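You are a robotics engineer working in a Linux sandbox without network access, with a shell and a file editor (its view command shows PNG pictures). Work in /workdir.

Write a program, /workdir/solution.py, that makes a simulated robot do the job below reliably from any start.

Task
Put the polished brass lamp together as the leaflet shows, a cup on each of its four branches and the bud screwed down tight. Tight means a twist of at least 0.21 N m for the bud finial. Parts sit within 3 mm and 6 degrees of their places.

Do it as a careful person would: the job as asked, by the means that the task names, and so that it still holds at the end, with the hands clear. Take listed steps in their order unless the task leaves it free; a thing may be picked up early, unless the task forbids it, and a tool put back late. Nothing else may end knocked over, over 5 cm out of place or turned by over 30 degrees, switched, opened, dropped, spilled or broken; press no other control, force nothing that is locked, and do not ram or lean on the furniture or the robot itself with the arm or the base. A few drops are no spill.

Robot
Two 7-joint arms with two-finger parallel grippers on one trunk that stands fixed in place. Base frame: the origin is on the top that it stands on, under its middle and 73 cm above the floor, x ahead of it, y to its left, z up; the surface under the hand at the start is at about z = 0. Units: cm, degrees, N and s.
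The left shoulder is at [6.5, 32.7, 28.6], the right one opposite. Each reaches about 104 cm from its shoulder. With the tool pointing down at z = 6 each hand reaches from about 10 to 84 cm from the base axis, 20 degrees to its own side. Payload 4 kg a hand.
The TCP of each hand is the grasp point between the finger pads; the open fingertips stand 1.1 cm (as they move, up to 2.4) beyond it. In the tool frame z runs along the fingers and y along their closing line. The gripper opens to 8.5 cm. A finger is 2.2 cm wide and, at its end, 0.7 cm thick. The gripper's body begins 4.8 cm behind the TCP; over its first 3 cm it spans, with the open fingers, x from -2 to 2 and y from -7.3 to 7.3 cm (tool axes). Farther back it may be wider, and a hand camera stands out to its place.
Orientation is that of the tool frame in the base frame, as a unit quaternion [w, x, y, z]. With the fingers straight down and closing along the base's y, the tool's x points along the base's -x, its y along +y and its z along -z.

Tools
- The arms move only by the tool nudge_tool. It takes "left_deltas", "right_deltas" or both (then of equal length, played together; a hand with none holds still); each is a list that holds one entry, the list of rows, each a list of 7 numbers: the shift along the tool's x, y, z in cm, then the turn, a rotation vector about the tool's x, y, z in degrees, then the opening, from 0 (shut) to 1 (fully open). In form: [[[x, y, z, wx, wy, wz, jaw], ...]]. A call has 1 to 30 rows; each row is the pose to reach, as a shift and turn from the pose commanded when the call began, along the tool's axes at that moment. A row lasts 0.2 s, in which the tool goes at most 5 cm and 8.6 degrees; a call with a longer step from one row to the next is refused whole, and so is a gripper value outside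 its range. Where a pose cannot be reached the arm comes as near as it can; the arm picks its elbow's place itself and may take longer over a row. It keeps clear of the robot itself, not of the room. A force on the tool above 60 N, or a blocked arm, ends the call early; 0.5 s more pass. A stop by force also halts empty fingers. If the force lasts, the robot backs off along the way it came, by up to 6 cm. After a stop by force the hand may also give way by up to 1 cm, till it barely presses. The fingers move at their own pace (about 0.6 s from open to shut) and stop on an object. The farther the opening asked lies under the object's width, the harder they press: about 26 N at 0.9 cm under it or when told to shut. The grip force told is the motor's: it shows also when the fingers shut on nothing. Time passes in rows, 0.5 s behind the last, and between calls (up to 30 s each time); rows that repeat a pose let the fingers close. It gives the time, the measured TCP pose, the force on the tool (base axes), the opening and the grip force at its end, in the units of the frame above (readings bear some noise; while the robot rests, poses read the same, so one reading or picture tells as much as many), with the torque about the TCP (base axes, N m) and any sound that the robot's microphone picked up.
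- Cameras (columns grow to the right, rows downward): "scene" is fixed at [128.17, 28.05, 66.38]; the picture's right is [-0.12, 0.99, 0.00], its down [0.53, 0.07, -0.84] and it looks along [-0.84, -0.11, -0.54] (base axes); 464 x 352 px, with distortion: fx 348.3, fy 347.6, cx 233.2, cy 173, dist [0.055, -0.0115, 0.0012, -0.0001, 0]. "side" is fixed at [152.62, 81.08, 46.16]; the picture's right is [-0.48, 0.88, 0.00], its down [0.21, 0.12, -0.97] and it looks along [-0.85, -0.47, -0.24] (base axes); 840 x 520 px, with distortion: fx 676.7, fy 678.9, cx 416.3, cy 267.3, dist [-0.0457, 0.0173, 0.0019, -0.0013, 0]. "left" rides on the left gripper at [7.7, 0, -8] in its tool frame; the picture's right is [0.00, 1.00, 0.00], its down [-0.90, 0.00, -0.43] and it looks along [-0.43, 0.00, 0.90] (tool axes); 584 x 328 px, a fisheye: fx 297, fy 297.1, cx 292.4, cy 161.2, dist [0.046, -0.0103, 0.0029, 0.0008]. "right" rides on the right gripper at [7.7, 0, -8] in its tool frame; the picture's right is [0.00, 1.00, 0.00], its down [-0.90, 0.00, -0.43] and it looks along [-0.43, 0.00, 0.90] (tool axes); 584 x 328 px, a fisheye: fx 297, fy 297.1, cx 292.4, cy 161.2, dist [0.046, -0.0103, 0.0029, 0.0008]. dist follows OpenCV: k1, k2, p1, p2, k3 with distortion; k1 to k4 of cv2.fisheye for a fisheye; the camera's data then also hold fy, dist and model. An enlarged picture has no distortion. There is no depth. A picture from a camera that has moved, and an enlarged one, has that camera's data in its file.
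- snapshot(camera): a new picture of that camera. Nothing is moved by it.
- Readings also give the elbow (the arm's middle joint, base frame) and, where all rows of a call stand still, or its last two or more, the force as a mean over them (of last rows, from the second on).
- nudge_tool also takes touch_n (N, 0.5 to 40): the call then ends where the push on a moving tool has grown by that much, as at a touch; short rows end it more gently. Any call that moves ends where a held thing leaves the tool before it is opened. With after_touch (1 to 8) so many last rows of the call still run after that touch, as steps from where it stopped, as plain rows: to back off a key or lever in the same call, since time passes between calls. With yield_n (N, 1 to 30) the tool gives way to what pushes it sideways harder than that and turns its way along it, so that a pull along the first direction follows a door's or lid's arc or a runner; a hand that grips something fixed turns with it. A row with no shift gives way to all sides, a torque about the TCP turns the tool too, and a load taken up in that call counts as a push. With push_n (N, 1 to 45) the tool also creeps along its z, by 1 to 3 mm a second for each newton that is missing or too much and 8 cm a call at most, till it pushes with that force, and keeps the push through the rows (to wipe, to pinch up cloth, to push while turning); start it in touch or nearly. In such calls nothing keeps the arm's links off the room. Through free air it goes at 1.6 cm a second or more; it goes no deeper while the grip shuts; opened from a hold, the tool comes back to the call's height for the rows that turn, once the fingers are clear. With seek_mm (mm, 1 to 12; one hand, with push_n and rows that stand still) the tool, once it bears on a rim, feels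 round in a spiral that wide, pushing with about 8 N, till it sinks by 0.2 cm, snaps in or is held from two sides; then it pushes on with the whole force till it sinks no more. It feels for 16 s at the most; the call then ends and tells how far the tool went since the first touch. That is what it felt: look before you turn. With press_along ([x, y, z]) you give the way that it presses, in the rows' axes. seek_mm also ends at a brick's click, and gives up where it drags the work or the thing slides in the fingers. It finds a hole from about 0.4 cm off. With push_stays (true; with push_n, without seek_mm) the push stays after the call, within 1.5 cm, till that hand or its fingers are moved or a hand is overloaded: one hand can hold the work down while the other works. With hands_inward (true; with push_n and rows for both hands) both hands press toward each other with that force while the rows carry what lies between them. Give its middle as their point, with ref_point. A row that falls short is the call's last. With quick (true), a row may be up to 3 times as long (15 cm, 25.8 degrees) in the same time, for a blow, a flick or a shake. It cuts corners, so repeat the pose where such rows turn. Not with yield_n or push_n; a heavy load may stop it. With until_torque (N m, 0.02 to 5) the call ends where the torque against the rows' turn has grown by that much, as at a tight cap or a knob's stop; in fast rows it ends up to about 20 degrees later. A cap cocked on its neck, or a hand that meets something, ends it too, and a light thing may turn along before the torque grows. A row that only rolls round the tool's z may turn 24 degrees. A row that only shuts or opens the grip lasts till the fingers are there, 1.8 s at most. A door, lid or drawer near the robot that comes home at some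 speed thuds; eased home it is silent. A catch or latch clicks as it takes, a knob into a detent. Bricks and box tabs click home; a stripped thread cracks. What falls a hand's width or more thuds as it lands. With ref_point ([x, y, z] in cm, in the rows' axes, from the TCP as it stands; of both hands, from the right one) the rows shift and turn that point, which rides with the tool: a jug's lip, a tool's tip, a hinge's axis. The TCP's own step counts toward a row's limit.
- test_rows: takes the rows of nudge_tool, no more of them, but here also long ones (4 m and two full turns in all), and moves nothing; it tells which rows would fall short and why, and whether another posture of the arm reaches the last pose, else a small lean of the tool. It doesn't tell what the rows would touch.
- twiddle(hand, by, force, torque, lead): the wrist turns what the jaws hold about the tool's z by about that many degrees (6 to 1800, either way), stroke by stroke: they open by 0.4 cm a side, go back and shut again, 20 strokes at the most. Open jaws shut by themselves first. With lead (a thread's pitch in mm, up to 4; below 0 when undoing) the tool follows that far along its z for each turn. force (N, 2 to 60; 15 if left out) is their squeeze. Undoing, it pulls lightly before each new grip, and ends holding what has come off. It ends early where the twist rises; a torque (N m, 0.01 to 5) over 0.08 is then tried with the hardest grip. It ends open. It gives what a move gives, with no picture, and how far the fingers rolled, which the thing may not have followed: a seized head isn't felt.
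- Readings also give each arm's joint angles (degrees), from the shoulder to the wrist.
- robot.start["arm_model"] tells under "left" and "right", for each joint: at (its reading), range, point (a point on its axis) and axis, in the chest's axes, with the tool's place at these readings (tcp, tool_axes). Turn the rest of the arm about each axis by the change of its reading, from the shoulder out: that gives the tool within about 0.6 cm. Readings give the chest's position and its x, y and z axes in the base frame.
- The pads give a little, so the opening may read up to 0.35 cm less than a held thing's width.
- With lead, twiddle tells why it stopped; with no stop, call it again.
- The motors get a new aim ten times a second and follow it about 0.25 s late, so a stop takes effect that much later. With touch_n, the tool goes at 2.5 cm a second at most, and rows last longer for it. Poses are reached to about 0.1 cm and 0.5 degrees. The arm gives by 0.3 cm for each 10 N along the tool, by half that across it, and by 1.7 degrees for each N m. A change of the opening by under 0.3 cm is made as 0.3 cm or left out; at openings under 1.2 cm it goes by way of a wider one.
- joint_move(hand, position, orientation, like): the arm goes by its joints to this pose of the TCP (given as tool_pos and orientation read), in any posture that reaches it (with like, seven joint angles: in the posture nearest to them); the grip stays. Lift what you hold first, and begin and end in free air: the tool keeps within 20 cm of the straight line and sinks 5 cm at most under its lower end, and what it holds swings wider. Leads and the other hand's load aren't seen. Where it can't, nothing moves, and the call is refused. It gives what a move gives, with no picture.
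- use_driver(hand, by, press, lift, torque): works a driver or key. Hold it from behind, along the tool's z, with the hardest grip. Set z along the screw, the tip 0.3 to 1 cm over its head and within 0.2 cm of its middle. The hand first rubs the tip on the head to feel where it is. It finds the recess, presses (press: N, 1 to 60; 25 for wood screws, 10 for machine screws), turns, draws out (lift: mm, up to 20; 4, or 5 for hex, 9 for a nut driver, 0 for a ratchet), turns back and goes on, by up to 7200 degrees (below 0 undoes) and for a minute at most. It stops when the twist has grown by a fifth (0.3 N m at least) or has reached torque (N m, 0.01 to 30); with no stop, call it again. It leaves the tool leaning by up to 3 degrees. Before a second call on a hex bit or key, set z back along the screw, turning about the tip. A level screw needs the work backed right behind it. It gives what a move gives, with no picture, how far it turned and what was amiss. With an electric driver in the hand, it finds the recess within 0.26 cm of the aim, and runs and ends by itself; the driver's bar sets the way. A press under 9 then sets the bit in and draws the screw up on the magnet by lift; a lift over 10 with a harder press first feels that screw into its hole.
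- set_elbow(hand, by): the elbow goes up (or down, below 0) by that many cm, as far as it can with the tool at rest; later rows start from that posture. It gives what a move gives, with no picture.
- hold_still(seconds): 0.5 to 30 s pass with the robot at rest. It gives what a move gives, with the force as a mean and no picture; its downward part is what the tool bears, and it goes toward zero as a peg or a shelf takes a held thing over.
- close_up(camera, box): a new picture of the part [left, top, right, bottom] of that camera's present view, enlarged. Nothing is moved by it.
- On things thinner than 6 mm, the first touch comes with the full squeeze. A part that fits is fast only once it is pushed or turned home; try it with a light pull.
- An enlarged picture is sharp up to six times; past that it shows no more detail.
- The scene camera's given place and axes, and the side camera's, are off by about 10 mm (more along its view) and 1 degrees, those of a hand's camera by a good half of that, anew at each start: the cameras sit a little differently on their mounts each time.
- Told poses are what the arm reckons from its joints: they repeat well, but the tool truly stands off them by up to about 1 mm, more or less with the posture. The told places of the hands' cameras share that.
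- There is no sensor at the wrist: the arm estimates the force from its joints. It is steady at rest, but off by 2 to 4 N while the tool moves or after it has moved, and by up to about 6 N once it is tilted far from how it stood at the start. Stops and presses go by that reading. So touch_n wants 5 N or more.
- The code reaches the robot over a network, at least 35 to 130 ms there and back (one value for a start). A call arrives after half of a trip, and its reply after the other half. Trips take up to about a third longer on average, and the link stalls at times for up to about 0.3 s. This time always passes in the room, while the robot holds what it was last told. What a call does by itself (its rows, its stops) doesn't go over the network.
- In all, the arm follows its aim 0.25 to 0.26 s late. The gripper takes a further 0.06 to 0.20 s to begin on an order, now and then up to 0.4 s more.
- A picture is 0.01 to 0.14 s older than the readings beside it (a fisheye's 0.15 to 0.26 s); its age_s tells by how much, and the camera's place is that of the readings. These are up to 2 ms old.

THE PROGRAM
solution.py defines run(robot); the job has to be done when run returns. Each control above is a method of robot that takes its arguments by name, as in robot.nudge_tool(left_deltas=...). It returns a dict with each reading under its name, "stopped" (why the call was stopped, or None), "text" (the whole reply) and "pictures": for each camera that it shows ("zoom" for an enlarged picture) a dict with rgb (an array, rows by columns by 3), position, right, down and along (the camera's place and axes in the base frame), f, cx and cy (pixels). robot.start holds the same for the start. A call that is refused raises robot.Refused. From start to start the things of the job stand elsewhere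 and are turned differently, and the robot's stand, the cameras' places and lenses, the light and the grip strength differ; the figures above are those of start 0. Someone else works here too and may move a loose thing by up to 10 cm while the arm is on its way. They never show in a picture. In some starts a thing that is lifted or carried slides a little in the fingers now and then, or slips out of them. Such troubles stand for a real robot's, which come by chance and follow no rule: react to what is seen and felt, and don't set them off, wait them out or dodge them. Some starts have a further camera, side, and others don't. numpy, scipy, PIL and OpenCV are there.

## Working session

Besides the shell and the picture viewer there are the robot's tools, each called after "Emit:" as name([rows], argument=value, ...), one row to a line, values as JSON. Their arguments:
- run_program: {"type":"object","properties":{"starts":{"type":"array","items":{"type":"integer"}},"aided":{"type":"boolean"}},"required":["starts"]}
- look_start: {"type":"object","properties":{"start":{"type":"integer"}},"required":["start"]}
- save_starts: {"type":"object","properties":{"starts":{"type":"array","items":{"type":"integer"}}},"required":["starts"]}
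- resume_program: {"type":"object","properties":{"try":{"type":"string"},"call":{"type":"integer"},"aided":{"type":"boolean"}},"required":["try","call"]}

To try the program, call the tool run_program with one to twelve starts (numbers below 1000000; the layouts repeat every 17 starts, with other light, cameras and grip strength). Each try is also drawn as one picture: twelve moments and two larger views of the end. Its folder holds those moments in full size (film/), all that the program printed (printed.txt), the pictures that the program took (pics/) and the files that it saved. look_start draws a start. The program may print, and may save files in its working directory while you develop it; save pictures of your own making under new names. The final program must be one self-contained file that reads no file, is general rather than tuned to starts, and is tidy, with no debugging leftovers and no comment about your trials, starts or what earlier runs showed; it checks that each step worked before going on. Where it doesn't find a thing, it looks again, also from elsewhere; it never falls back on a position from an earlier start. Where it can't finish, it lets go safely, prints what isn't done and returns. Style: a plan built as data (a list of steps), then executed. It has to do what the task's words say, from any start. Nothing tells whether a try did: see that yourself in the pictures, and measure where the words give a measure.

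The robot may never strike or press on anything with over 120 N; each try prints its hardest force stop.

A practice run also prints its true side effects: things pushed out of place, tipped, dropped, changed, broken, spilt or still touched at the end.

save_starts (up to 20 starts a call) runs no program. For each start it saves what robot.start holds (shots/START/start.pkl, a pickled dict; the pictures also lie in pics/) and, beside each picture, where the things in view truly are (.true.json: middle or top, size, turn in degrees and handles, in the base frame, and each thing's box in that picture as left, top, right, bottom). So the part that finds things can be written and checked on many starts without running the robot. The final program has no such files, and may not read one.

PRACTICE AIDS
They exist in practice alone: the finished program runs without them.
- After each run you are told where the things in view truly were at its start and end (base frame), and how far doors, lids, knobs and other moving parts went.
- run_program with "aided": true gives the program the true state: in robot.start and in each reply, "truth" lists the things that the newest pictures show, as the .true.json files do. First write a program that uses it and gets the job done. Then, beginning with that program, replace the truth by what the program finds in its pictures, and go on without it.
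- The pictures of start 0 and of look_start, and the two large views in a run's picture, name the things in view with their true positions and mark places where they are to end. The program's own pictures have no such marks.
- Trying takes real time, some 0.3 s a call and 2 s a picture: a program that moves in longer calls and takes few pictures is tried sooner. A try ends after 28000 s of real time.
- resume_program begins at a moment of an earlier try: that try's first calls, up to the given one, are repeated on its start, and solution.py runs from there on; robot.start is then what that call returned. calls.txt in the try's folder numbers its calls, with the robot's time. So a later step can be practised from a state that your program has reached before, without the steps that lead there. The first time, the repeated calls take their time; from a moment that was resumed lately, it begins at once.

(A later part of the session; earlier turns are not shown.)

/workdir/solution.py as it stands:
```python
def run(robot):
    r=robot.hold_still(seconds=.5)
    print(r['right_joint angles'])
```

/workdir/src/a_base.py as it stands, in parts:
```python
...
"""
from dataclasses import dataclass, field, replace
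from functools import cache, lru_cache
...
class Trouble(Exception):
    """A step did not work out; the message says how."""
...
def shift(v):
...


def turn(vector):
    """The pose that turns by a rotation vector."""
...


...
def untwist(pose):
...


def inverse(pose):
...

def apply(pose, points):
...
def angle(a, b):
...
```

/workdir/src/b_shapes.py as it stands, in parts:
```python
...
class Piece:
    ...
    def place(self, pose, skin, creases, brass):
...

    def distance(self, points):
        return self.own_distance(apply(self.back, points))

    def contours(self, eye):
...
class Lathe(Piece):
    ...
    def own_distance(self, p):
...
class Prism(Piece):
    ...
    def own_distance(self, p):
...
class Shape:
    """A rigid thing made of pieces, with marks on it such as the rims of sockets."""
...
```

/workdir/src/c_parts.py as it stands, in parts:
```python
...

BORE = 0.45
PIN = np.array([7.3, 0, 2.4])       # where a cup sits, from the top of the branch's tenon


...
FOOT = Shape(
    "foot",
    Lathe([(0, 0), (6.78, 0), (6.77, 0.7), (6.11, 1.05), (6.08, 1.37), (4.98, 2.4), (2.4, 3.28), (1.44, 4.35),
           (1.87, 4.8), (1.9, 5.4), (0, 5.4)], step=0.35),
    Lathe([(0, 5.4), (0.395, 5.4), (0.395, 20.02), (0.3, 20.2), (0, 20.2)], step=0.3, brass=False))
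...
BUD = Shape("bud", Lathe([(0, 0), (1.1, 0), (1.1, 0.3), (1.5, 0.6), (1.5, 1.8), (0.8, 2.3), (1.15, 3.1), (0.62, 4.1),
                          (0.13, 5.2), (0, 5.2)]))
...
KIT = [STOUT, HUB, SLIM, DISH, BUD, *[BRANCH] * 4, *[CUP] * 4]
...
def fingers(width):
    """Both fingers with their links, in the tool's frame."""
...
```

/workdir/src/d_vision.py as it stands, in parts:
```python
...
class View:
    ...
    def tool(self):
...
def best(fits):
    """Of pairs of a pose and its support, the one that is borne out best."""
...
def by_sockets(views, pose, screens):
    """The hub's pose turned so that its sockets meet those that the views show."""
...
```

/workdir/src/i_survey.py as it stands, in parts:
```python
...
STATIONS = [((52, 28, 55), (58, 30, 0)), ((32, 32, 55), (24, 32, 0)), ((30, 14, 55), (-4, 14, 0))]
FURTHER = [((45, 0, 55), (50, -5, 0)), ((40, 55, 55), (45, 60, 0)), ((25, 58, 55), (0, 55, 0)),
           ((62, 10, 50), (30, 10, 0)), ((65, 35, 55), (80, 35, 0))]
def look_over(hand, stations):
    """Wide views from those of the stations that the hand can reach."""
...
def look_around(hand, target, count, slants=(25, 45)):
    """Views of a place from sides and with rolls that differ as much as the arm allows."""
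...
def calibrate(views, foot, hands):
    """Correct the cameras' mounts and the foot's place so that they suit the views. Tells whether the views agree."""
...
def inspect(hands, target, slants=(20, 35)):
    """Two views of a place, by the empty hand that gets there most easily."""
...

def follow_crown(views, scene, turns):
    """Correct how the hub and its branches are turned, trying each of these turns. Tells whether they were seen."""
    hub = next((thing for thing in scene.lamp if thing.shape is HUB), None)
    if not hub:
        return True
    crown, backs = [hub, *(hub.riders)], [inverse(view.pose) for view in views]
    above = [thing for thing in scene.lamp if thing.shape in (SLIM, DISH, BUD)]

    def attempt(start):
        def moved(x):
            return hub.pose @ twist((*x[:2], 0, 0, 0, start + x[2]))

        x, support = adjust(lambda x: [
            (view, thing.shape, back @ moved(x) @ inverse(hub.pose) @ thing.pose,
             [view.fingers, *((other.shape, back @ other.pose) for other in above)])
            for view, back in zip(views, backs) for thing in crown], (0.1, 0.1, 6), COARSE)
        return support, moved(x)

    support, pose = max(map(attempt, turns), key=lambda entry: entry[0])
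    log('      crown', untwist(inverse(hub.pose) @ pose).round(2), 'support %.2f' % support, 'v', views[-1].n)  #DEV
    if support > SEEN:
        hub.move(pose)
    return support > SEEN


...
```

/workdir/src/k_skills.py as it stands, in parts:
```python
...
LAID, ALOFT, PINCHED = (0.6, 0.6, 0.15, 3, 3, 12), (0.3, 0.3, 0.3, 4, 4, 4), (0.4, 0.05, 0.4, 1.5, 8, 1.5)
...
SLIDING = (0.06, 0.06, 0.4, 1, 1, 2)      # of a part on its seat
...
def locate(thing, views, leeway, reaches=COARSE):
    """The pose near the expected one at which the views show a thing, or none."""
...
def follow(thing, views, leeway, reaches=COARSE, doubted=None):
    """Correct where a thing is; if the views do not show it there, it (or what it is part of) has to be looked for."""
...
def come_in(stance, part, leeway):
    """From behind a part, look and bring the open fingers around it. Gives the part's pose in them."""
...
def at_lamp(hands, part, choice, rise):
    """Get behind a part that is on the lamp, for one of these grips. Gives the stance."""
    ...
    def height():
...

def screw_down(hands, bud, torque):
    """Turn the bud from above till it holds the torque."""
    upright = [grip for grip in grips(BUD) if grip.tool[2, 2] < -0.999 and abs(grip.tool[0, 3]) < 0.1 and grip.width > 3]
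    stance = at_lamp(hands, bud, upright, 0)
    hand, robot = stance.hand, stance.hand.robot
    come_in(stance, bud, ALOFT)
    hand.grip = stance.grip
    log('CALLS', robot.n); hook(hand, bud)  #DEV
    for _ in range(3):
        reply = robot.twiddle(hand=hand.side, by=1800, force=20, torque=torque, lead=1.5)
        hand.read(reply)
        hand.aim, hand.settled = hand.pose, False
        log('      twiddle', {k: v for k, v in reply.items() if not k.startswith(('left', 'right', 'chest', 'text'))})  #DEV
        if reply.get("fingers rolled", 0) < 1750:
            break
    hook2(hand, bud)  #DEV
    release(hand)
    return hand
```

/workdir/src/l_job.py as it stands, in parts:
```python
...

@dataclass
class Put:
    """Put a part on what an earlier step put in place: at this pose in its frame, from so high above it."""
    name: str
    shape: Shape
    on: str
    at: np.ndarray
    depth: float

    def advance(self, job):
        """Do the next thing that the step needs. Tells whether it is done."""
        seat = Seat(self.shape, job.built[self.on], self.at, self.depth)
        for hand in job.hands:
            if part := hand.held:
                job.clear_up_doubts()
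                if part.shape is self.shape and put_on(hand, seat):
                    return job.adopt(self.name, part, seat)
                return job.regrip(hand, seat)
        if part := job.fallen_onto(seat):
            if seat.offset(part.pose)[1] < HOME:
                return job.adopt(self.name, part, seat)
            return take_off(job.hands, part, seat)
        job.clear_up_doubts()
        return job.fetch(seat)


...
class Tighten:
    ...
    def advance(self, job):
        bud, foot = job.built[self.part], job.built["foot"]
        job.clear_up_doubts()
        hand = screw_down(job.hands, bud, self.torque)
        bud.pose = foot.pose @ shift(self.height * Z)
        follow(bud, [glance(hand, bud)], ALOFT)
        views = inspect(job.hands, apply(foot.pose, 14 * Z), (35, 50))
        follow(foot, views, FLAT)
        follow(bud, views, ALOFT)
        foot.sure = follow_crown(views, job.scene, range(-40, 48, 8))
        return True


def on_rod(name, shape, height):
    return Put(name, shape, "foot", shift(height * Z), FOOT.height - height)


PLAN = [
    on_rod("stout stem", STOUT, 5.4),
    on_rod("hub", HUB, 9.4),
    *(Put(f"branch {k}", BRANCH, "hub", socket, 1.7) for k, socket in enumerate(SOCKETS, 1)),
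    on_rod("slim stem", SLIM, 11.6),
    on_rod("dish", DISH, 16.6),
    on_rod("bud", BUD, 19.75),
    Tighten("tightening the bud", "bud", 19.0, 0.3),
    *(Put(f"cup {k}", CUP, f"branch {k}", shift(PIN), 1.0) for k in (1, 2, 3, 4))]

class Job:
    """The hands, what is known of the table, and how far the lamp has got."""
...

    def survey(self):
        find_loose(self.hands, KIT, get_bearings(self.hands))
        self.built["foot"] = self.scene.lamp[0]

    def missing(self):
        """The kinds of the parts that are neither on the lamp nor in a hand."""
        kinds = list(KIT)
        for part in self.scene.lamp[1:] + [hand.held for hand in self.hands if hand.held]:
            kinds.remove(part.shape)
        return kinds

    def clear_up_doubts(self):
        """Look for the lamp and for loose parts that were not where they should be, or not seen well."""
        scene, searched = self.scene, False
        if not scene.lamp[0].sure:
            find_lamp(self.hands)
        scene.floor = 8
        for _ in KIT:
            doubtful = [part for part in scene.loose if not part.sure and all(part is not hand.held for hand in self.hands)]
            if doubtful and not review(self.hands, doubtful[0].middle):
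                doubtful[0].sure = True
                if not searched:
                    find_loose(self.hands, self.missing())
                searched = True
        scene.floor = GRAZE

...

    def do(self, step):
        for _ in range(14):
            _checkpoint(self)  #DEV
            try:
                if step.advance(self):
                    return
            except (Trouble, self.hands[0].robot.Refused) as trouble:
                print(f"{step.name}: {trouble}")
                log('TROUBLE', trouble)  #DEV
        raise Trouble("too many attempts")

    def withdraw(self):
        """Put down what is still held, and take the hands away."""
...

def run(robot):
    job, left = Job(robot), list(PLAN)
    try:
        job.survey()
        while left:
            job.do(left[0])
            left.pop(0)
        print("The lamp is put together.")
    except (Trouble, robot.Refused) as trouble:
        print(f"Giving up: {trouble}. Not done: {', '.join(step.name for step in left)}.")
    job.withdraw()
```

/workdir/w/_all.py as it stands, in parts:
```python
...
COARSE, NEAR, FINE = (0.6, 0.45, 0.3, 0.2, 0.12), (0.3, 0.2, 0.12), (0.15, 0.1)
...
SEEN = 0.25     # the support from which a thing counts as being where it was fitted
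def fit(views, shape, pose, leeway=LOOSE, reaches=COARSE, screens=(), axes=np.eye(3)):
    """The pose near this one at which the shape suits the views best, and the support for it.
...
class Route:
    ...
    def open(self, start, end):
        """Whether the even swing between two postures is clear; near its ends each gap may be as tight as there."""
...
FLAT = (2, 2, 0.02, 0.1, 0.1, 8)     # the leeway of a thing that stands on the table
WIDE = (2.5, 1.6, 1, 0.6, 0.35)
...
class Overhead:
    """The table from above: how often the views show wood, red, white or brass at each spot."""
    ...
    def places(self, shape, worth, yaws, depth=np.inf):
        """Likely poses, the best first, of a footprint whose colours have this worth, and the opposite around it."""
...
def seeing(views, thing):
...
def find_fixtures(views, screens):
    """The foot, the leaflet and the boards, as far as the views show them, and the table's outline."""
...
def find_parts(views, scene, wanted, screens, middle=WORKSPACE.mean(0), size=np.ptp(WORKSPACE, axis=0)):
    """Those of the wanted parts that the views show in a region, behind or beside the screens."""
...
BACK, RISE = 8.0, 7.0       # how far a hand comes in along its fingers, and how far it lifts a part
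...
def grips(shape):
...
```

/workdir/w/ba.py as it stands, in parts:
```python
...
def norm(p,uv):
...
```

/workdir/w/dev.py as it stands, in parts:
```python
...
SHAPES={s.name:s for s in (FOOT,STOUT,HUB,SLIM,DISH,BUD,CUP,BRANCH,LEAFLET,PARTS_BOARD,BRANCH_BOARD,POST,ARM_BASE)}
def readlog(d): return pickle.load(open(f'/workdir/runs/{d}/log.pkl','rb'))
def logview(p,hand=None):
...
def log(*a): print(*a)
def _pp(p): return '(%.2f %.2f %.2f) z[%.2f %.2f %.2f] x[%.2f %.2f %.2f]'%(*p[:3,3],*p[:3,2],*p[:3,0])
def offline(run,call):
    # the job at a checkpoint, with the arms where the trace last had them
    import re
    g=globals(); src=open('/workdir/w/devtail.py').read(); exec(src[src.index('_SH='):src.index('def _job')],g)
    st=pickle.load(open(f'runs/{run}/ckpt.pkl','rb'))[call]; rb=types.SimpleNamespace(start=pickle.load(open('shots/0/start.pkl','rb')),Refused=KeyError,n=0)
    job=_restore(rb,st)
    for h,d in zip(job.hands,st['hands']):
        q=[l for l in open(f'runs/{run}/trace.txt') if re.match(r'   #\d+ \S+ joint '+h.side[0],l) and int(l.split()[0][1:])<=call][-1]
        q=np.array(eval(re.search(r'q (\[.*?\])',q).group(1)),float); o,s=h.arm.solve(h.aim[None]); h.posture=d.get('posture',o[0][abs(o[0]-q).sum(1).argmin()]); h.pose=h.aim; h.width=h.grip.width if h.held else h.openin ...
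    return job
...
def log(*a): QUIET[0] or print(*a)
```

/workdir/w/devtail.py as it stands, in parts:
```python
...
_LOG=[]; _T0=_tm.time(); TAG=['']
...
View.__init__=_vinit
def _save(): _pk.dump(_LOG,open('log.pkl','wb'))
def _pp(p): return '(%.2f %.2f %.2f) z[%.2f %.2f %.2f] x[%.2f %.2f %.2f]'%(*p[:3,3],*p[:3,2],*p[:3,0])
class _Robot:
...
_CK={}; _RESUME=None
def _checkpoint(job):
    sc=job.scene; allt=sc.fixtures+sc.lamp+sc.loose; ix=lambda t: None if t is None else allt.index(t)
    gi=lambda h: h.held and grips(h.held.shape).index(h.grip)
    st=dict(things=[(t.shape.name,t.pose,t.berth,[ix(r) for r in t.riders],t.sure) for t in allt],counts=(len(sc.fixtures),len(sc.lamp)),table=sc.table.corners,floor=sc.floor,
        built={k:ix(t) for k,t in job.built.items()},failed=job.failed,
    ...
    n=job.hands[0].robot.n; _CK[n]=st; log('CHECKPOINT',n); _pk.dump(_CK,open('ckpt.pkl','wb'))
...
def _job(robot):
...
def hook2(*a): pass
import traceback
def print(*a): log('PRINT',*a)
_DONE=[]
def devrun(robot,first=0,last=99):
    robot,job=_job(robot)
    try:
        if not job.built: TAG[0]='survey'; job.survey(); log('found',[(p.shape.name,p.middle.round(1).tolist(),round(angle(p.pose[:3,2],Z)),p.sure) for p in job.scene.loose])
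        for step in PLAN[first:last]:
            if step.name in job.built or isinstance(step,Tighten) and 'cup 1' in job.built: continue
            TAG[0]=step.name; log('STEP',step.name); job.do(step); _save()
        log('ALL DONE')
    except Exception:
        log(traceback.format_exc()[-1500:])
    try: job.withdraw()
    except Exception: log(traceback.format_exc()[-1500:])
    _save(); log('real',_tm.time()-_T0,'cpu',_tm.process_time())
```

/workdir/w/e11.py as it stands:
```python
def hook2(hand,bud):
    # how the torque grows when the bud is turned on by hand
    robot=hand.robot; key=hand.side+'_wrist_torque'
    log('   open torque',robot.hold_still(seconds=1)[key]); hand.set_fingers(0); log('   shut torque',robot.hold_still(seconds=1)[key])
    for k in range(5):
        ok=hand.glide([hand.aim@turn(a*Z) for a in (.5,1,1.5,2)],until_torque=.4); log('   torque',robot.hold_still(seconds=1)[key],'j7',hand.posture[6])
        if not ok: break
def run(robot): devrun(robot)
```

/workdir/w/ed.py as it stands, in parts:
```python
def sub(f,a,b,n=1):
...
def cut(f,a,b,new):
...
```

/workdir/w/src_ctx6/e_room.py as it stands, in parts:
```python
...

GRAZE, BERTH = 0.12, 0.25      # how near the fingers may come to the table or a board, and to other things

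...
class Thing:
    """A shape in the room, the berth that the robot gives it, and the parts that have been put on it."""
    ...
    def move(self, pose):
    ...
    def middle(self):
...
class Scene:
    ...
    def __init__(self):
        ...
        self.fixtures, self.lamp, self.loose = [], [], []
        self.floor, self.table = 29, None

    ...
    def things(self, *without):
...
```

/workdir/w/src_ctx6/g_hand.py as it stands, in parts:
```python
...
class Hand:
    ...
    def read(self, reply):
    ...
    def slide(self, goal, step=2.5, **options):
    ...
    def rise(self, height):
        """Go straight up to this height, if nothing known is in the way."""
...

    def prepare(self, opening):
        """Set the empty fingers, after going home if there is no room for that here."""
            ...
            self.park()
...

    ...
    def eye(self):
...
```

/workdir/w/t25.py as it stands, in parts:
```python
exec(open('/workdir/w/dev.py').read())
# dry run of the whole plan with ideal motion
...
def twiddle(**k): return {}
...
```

```bash
cd /workdir && cat > w/p1.py <<'EOF'
exec(open('/workdir/w/ed.py').read())
sub('a_base.py','from dataclasses import','from copy import copy\nfrom dataclasses import')
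sub('b_shapes.py','''    def distance(self, points):
        return self.own_distance(apply(self.back, points))
''','''    def moved(self, pose):
        twin = copy(self)
        twin.place(pose @ self.pose, apply(self.back, self.skin), self.creases, self.brass)
        return twin

    def distance(self, points):
        return self.own_distance(apply(self.back, points))
''')
sub('e_room.py','''@dataclass
class Balls:''','''def merged(base, others):
    """A thing with others on it, as one shape that has its frame and its middle."""
    shape = Shape(base.shape.name, *(piece.moved(inverse(base.pose) @ thing.pose)
                                     for thing in (base, *others) for piece in thing.shape.pieces))
    shape.middle = base.shape.middle
    return shape


@dataclass
class Balls:''')
cut('i_survey.py','def follow_crown(',None,'''def follow_crown(views, scene, hub):
    """Correct how the hub with its branches is turned. Tells whether they were seen."""
    crown, screens = merged(hub, hub.riders), scene.things(hub, *hub.riders, *scene.fixtures)
    pose, support = best(fit(views, crown, hub.pose @ turn(yaw * Z), (0.1, 0.1, 0.05, 0.3, 0.3, 6), COARSE, screens)
                         for yaw in range(-40, 48, 8))
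    log('      crown', untwist(inverse(hub.pose) @ pose).round(2), 'support %.2f' % support, 'v', views[-1].n)  #DEV
    if support > SEEN:
        hub.move(pose if hub.riders else by_sockets(views, pose, screens))
    return support > SEEN


def find_lamp(hands):
    """Find the lamp anew, from above its height."""
    scene, foot = hands[0].scene, hands[0].scene.lamp[0]
    for hand in hands:
        hand.rise(36)
    scene.floor, column, views = HIGH, merged(foot, foot.riders), []
    for stations in (STATIONS[1:] + FURTHER[:1], FURTHER[1:]):
        views += [view for hand in hands if not hand.held for view in look_over(hand, stations)]
        starts = [foot.pose, *(Overhead(views).places(FOOT, np.array([-1, -1, 0, 1]), [0]) if views else [])]
        pose, support = best(fit(seeing(views, Thing(FOOT, start)), column, start, FLAT, WIDE + NEAR[1:], scene.stand)
                             for start in starts)
        log('      lamp support %.2f' % support, _pp(pose))  #DEV
        if support > 0.8 * SEEN:
            foot.move(pose)
            scene.floor, foot.sure = LOW, True
            for hub in foot.riders[1:2]:
                foot.sure = follow_crown(inspect(hands, hub.middle, (35, 50)), scene, hub)
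            return
    raise Trouble("the lamp was not found again")


def get_bearings(hands):
    """Find the table, the foot, the leaflet and the boards, and how the cameras sit. Gives the views."""
    scene, views = hands[0].scene, []
    for hand in hands:
        hand.mount = np.eye(4)
        hand.rise(36)
    scene.floor = HIGH
    for stations in (STATIONS, FURTHER):
        views += [view for hand in hands for view in look_over(hand, stations)]
        found, scene.table = find_fixtures(views, scene.stand)
        if len(found) == 4:
            break
    else:
        raise Trouble("the foot, the leaflet and the boards were not all found")
    foot = found[0]
    scene.lamp, scene.fixtures, scene.floor = [foot], found[1:], FOOT.height
    for thing in found:
        thing.berth = 2
    views += [view for hand in hands[::-1] for view in look_around(hand, apply(foot.pose, 11 * Z), 4)]
    if not any(calibrate(views, foot, hands) for _ in range(2)):
        raise Trouble("the views of the foot do not agree")
    for thing, berth in zip(found, (BERTH, BERTH, GRAZE, GRAZE)):
        thing.berth = berth
    for thing in scene.fixtures:
        thing.pose, _ = fit(seeing(views[:-8], thing), thing.shape, thing.pose, FLAT, WIDE[1:] + NEAR[1:2],
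                            scene.things(thing))
    return views


def find_loose(hands, wanted, views=()):
    """Find the parts that are still wanted. If some are missing, look from further places and doubt the rest."""
    scene, views, held = hands[0].scene, list(views), [hand.held for hand in hands if hand.held]
    for stations in ([] if views else STATIONS, FURTHER):
        views += [view for hand in hands if not hand.held for view in look_over(hand, stations)]
        found = find_parts(views, scene, wanted, scene.things(*scene.loose))
        scene.loose = held + found
        if len(found) == len(wanted):
            return
    scene.lamp[0].sure = False
    for thing, again in product(scene.fixtures, find_fixtures(views, scene.stand)[0]):
        if again.shape is thing.shape and np.linalg.norm(again.middle - thing.middle) > 1:
            thing.pose = again.pose


''')
sub('e_room.py','''GRAZE, BERTH = 0.12, 0.25 ''','''LOW, HIGH = 8, 29       # floors for the hands: above the loose parts, and above all that is on the table
GRAZE, BERTH = 0.12, 0.25 ''')
sub('e_room.py','self.floor, self.table = 29, None','self.floor, self.table = HIGH, None')
cut('k_skills.py','def screw_down(',None,'''def screw_down(hands, bud, torque):
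    """Turn the bud from above till it stands firm against more than the torque. Tells whether it did."""
    upright = [grip for grip in grips(BUD) if grip.tool[2, 2] < -0.999 and abs(grip.tool[0, 3]) < 0.1]
    stance = at_lamp(hands, bud, [grip for grip in upright if grip.width > 3], 0)
    hand, firm = stance.hand, False
    come_in(stance, bud, ALOFT)
    hand.grip = stance.grip
    for margin in (1.45, 1.45, 1.45, 1.45, 1.45, 1.3, 1.3, 1.2, 1.2):       # less, should the fingers slip
        rolled, stopped = hand.twiddle(1800, margin * torque)
        if firm := stopped and rolled < 20:
            hand.twiddle(10, 1.8 * torque)
            break
    hand.opening = stance.grip.opening
    hand.slide(hand.aim @ shift(-BACK * Z), 1.5)
    return firm


''')
sub('g_hand.py','''    def prepare(self, opening):''','''    def twiddle(self, degrees, torque):
        """Screw on what is between the fingers. Gives how far they rolled, and whether the torque was reached."""
        reply = self.robot.twiddle(hand=self.side, by=degrees, force=20, torque=torque, lead=PITCH)
        self.read(reply)
        self.aim, self.settled = self.pose, False
        return reply["fingers rolled"], "twist" in (reply["stopped"] or "")

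    def prepare(self, opening):''')
sub('c_parts.py','BORE = 0.45\n','BORE = 0.45\nPITCH = 1.5     # of the rod\'s thread, in mm\n')
cut('l_job.py','@dataclass\nclass Put:','    name: str\n    shape: Shape','''@dataclass
class Survey:
    """Find the foot, on which all else is built, and the loose parts."""
    name: str

    def advance(self, job):
        """Do the next thing that the step needs. Tells whether the step is over."""
        find_loose(job.hands, KIT, get_bearings(job.hands))
        job.built[self.name] = job.scene.lamp[0]
        return True


@dataclass
class Put:
    """Put a part on what an earlier step put in place: at this pose in its frame, from so high above it."""
''')
sub('l_job.py','''        """Do the next thing that the step needs. Tells whether it is done."""
        seat =''','''        seat =''')
cut('l_job.py','''        hand = screw_down(''','def on_rod(','''        firm = screw_down(job.hands, bud, self.torque)
        views = inspect(job.hands, apply(foot.pose, 14 * Z), (35, 50))
        follow(foot, views, FLAT)
        bud.pose = foot.pose @ shift(self.height * Z)
        follow(bud, views, SLIDING, doubted=foot)
        if not firm or bud.pose[2, 3] > self.height + 0.3:
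            raise Trouble("the bud is not down and tight")
        job.built[self.name] = bud
        return True


@dataclass
class Check:
    """See that the parts of these steps are still on their seats; where one is not, its step is to do again."""
    name: str
    parts: list

    def advance(self, job):
        foot = job.built["foot"]
        job.clear_up_doubts()
        views = inspect(job.hands, apply(foot.pose, 12 * Z))
        follow(foot, views, FLAT)
        for name in self.parts:
            if locate(job.built[name], views, ALOFT) is None:
                job.disown(name)
        if all(name in job.built for name in self.parts):
            job.built[self.name] = foot
        return True


''')
sub('l_job.py','PLAN = [\n','PLAN = [\n    Survey("foot"),\n')
sub('l_job.py','"bud", 19.0, 0.3),','"bud", 19.0, 0.21),')
sub('l_job.py','''shift(PIN), 1.0) for k in (1, 2, 3, 4))]''','''shift(PIN), 1.0) for k in (1, 2, 3, 4)),
    Check("last look", [f"cup {k}" for k in (1, 2, 3, 4)])]''')
cut('l_job.py','    def survey(self):','    def missing(','''    def left_to_do(self):
        return [step for step in PLAN if step.name not in self.built]

''')
sub('l_job.py','scene.floor = 8','scene.floor = LOW')
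sub('l_job.py','''    def do(self, step):''','''    def disown(self, name):
        part = self.built.pop(name)
        self.scene.lamp.remove(part)
        self.scene.loose.append(part)
        part.sure = False
        for thing in self.scene.lamp:
            thing.riders = [rider for rider in thing.riders if rider is not part]

    def do(self, step):''')
cut('l_job.py','def run(robot):',None,'''def run(robot):
    job = Job(robot)
    try:
        for _ in range(len(PLAN) + 8):
            if job.left_to_do():
                job.do(job.left_to_do()[0])
    except Trouble as trouble:
        print(f"Giving up: {trouble}.")
    job.withdraw()
    left = ", ".join(step.name for step in job.left_to_do())
    print(f"Not done: {left}." if left else "The lamp is put together.")
''')
EOF
python w/p1.py && python - <<'EOF'
s=open('/workdir/w/e11.py').read()
s='''import traceback
def print(*a): log('PRINT',*a)
def devrun(robot,last=99):
    robot,job=_job(robot)
    try:
        for _ in range(len(PLAN)+8):
            if not job.left_to_do() or PLAN.index(job.left_to_do()[0])>=last: break
            step=job.left_to_do()[0]; TAG[0]=step.name; log('STEP',step.name); job.do(step); _save()
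            if step is PLAN[0]: log('found',[(p.shape.name,p.middle.round(1).tolist(),round(angle(p.pose[:3,2],Z)),p.sure) for p in job.scene.loose])
        log('ALL DONE' if not job.left_to_do() else 'NOT DONE')
    except Exception:
        log(traceback.format_exc()[-1500:])
    try: job.withdraw()
    except Exception: log(traceback.format_exc()[-1500:])
    _save(); log('real',_tm.time()-_T0,'cpu',_tm.process_time())
def run(robot): devrun(robot)
'''
open('/workdir/w/e11.py','w').write(s)
d=open('/workdir/w/devtail.py').read()
d=d.replace("def _checkpoint(job):\n","def _checkpoint(job):\n    if not job.built: return\n")
d=d.replace("def _save(): _pk.dump(_LOG,open('log.pkl','wb'))","def _save():\n    for k in range(0,len(_LOG),120): _pk.dump(_LOG[k:k+120],open('log%d.pkl'%(k//120),'wb'))")
open('/workdir/w/devtail.py','w').write(d)
d=open('/workdir/w/dev.py').read()
d=d.replace("def readlog(d): return pickle.load(open(f'/workdir/runs/{d}/log.pkl','rb'))","def readlog(d): return [p for f in sorted(glob.glob(f'/workdir/runs/{d}/log*.pkl')) for p in pickle.load(open(f,'rb'))]")
open('/workdir/w/dev.py','w').write(d)
EOF
w/build.sh w/e11.py; OMP_NUM_THREADS=1 python w/smoke.py 2>&1 | tail -8 | cut -c1-200; wc -l w/smoke.py w/t25.py; grep -n 'survey\|PLAN\|screw\|hook' w/smoke.py w/t25.py | cut -c1-220
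```

```text
2346 solution.py
   #1359 0s/92 joint l q [119, -41, 76, 96, 40, 94, 136] dq 169  -> [42.44, 33.97, 32.34] F [0.0, 0.0, 0.0] w 8.53 
   #1360 0s/92 joint r q [21, 27, -22, 82, 10, 73, 137] dq 87  -> [45.58, -5.81, 26.07] F [0.0, 0.0, 0.0] w 8.53 
real 92.14719605445862 cpu 96.065446884
UNDEFINED k in top
UNDEFINED socket in top
UNDEFINED side in top
UNDEFINED segment in top
UNDEFINED s in top
  19 w/smoke.py
  51 w/t25.py
  70 total
w/t25.py:21:follow=lambda *a: True; _checkpoint=hook=hook2=lambda *a: None; inspect=lambda *a: []; follow_crown=lambda *a: True; measure=lambda h: None; LASTW=[0]; T=[0]; OUT=[]; log=lambda *a: None
w/t25.py:41:    for step in PLAN:
```

```bash
cd /workdir && cat w/smoke.py | cut -c1-260; sed -n '14,51p' w/t25.py | cut -c1-240; grep -av '^   #' trace.txt 2>/dev/null | cut -c1-120 | sort | uniq -c | sort -rn | head
```

```text
# runs solution.py against a kinematic mock with blank pictures: catches errors in the first calls and undefined names
import pickle, runpy, numpy as np, os, sys, ast, builtins, symtable
os.makedirs('/tmp/smoke',exist_ok=True); os.chdir('/tmp/smoke'); src=open('/workdir/solution.py').read()
G=runpy.run_path('/workdir/solution.py')
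def walk(t):
    for s in t.get_symbols():
        if s.is_global() and s.is_referenced() and s.get_name() not in G and not hasattr(builtins,s.get_name()): print('UNDEFINED',s.get_name(),'in',t.get_name())
    for c in t.get_children(): walk(c)
walk(symtable.symtable(src,'s','exec'))
class R:
    class Refused(Exception): pass
    start=pickle.load(open('/workdir/shots/0/start.pkl','rb'))
    def __getattr__(s,name):
        def f(**k):
            p=s.start['pictures']['left']
            return dict(s.start,stopped=None,text='',pictures={'zoom':p})
        return f
G['run'](R())
if os.path.exists('trace.txt'): os.system('tail -7 trace.txt | cut -c1-150')
    for p in poses:
        q,st=self.arm.solve(p[None]); d=abs(q[0]-self.posture).sum(1)+np.where(np.isfinite(st[0]),0,30); self.posture=q[0][d.argmin()]
    self.aim=self.pose=poses[-1]; T[0]+=.2*len(poses)+.5
    if self.held: self.held.pose=self.pose@self.hold
    return True
def simfingers(self,o): self.opening=o; self.width=o or LASTW[0]
Hand.travel=simtravel; Hand.glide=simglide; Hand.set_fingers=simfingers; Hand.look=lambda *a: None
follow=lambda *a: True; _checkpoint=hook=hook2=lambda *a: None; inspect=lambda *a: []; follow_crown=lambda *a: True; measure=lambda h: None; LASTW=[0]; T=[0]; OUT=[]; log=lambda *a: None
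locate=lambda t,*a: t.pose; register=lambda v,b: v; _on=onlookers
def onlookers(stance,seat):
    eyes=[]; t=apply(seat.pose,(seat.depth+HOVER)*Z)
    for e in _on(stance,seat):
        if e is stance.hand: OUT.append('SELF%d'%len(eyes))
        eyes.append(e.eye-t)
        if len(eyes)==2: OUT.append('v%.0f'%angle(*eyes))
        yield e
_g=grasp
def grasp(stance,part,l):
    LASTW[0]=stance.grip.width; OUT.append('%s%.0f/%.1f(%.0f)'%(stance.hand.side[0],angle(stance.grip.tool[:3,2],-Z),stance.grip.width,stance.cost)); _g(stance,part,l)
def twiddle(**k): return {}
Hand.read0=Hand.read
def simread(self,r):
    if r: self.read0(r)
Hand.read=simread
def dry(n,sc,L,R):
    L.robot.twiddle=twiddle; L.robot.Refused=KeyError; L.robot.n=0
    job=Job.__new__(Job); job.scene=sc; job.hands=(L,R); job.built={'foot':sc.lamp[0]}; job.failed=[]; T[0]=0; OUT.clear(); t=time.time()
    for step in PLAN:
        OUT.append('| '+step.name[:3])
        for k in range(7):
            try:
                if step.advance(job): break
            except Trouble as e: OUT.append('TROUBLE %s'%e)
        else: OUT.append('FAILED'); break
    print(n,'cpu %.0f robot %.0f'%(time.time()-t,T[0]),' '.join(OUT),flush=True); return job
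for n in map(int,sys.argv[1:]):
    sc,L,R=world(n); V,_,F=calibrated(n); sc.table=scene_of(V,F).table; del V
    dry(n,sc,L,R)
```

```bash
cd /workdir; ls; ls src w; wc -l src/*.py; cat w/build.sh; cat w/e11.py
```

```text
pics
runs
shots
solution.py
src
start0
w
src:
a_base.py
b_shapes.py
c_parts.py
d_vision.py
e_room.py
explib.py
f_arm.py
g_hand.py
h_find.py
i_survey.py
j_plan.py
k_skills.py
l_job.py

w:
_all.py
ba.py
ba5.pkl
build.sh
cal11.pkl
cal22.pkl
cal22_old.pkl
dev.py
devtail.py
e1.py
e10.py
e11.py
e12.py
e13.py
e14.py
e2.py
e3.py
e4.py
e5.py
e6.py
e7.py
e8.py
e9.py
ed.py
fk.pkl
m.png
m2.png
mont.py
mount4.pkl
mount4b.pkl
mount4c.pkl
mount8.pkl
o1.txt
o2.txt
p1.py
parts0.pkl
parts1.pkl
parts10.pkl
parts13.pkl
parts14.pkl
parts2.pkl
parts3.pkl
parts4.pkl
parts5.pkl
parts7.pkl
parts8.pkl
parts9.pkl
resume.sh
sides0.png
sides1.png
sides2.png
smoke.py
src_ctx5
src_ctx6
t1.py
t10.py
t11.py
t12.py
t13.py
t14.py
t15.py
t16.py
t17.py
t18.py
t19.py
t2.py
t20.py
t21.py
t22.py
t23.py
t24.py
t25.py
t26.py
t27.py
t3.py
t30.py
t31.py
t32.py
t33.py
t34.py
t4.py
t40.py
t41.py
t42.py
t43.py
t44.py
t45.py
t46.py
t47.py
t48.py
t49.py
t5.py
t6.py
t7.py
t8.py
t9.py
tr.sh
    92 src/a_base.py
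   183 src/b_shapes.py
    68 src/c_parts.py
   191 src/d_vision.py
   155 src/e_room.py
    78 src/explib.py
   171 src/f_arm.py
   208 src/g_hand.py
   192 src/h_find.py
   189 src/i_survey.py
   274 src/j_plan.py
   302 src/k_skills.py
   223 src/l_job.py
  2326 total
#!/bin/bash
# build.sh [experiment file]: development build with logging; build.sh final: the final program
cd /workdir
if [ "$1" == final ]; then cat src/[a-z]_*.py | grep -v '#DEV$' > solution.py; else cat src/[a-z]_*.py w/devtail.py $1 > solution.py; fi
python -c "import ast;ast.parse(open('/workdir/solution.py').read())" && wc -l solution.py
import traceback
def print(*a): log('PRINT',*a)
def devrun(robot,last=99):
    robot,job=_job(robot)
    try:
        for _ in range(len(PLAN)+8):
            if not job.left_to_do() or PLAN.index(job.left_to_do()[0])>=last: break
            step=job.left_to_do()[0]; TAG[0]=step.name; log('STEP',step.name); job.do(step); _save()
            if step is PLAN[0]: log('found',[(p.shape.name,p.middle.round(1).tolist(),round(angle(p.pose[:3,2],Z)),p.sure) for p in job.scene.loose])
        log('ALL DONE' if not job.left_to_do() else 'NOT DONE')
    except Exception:
        log(traceback.format_exc()[-1500:])
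    try: job.withdraw()
    except Exception: log(traceback.format_exc()[-1500:])
    _save(); log('real',_tm.time()-_T0,'cpu',_tm.process_time())
def run(robot): devrun(robot)
```

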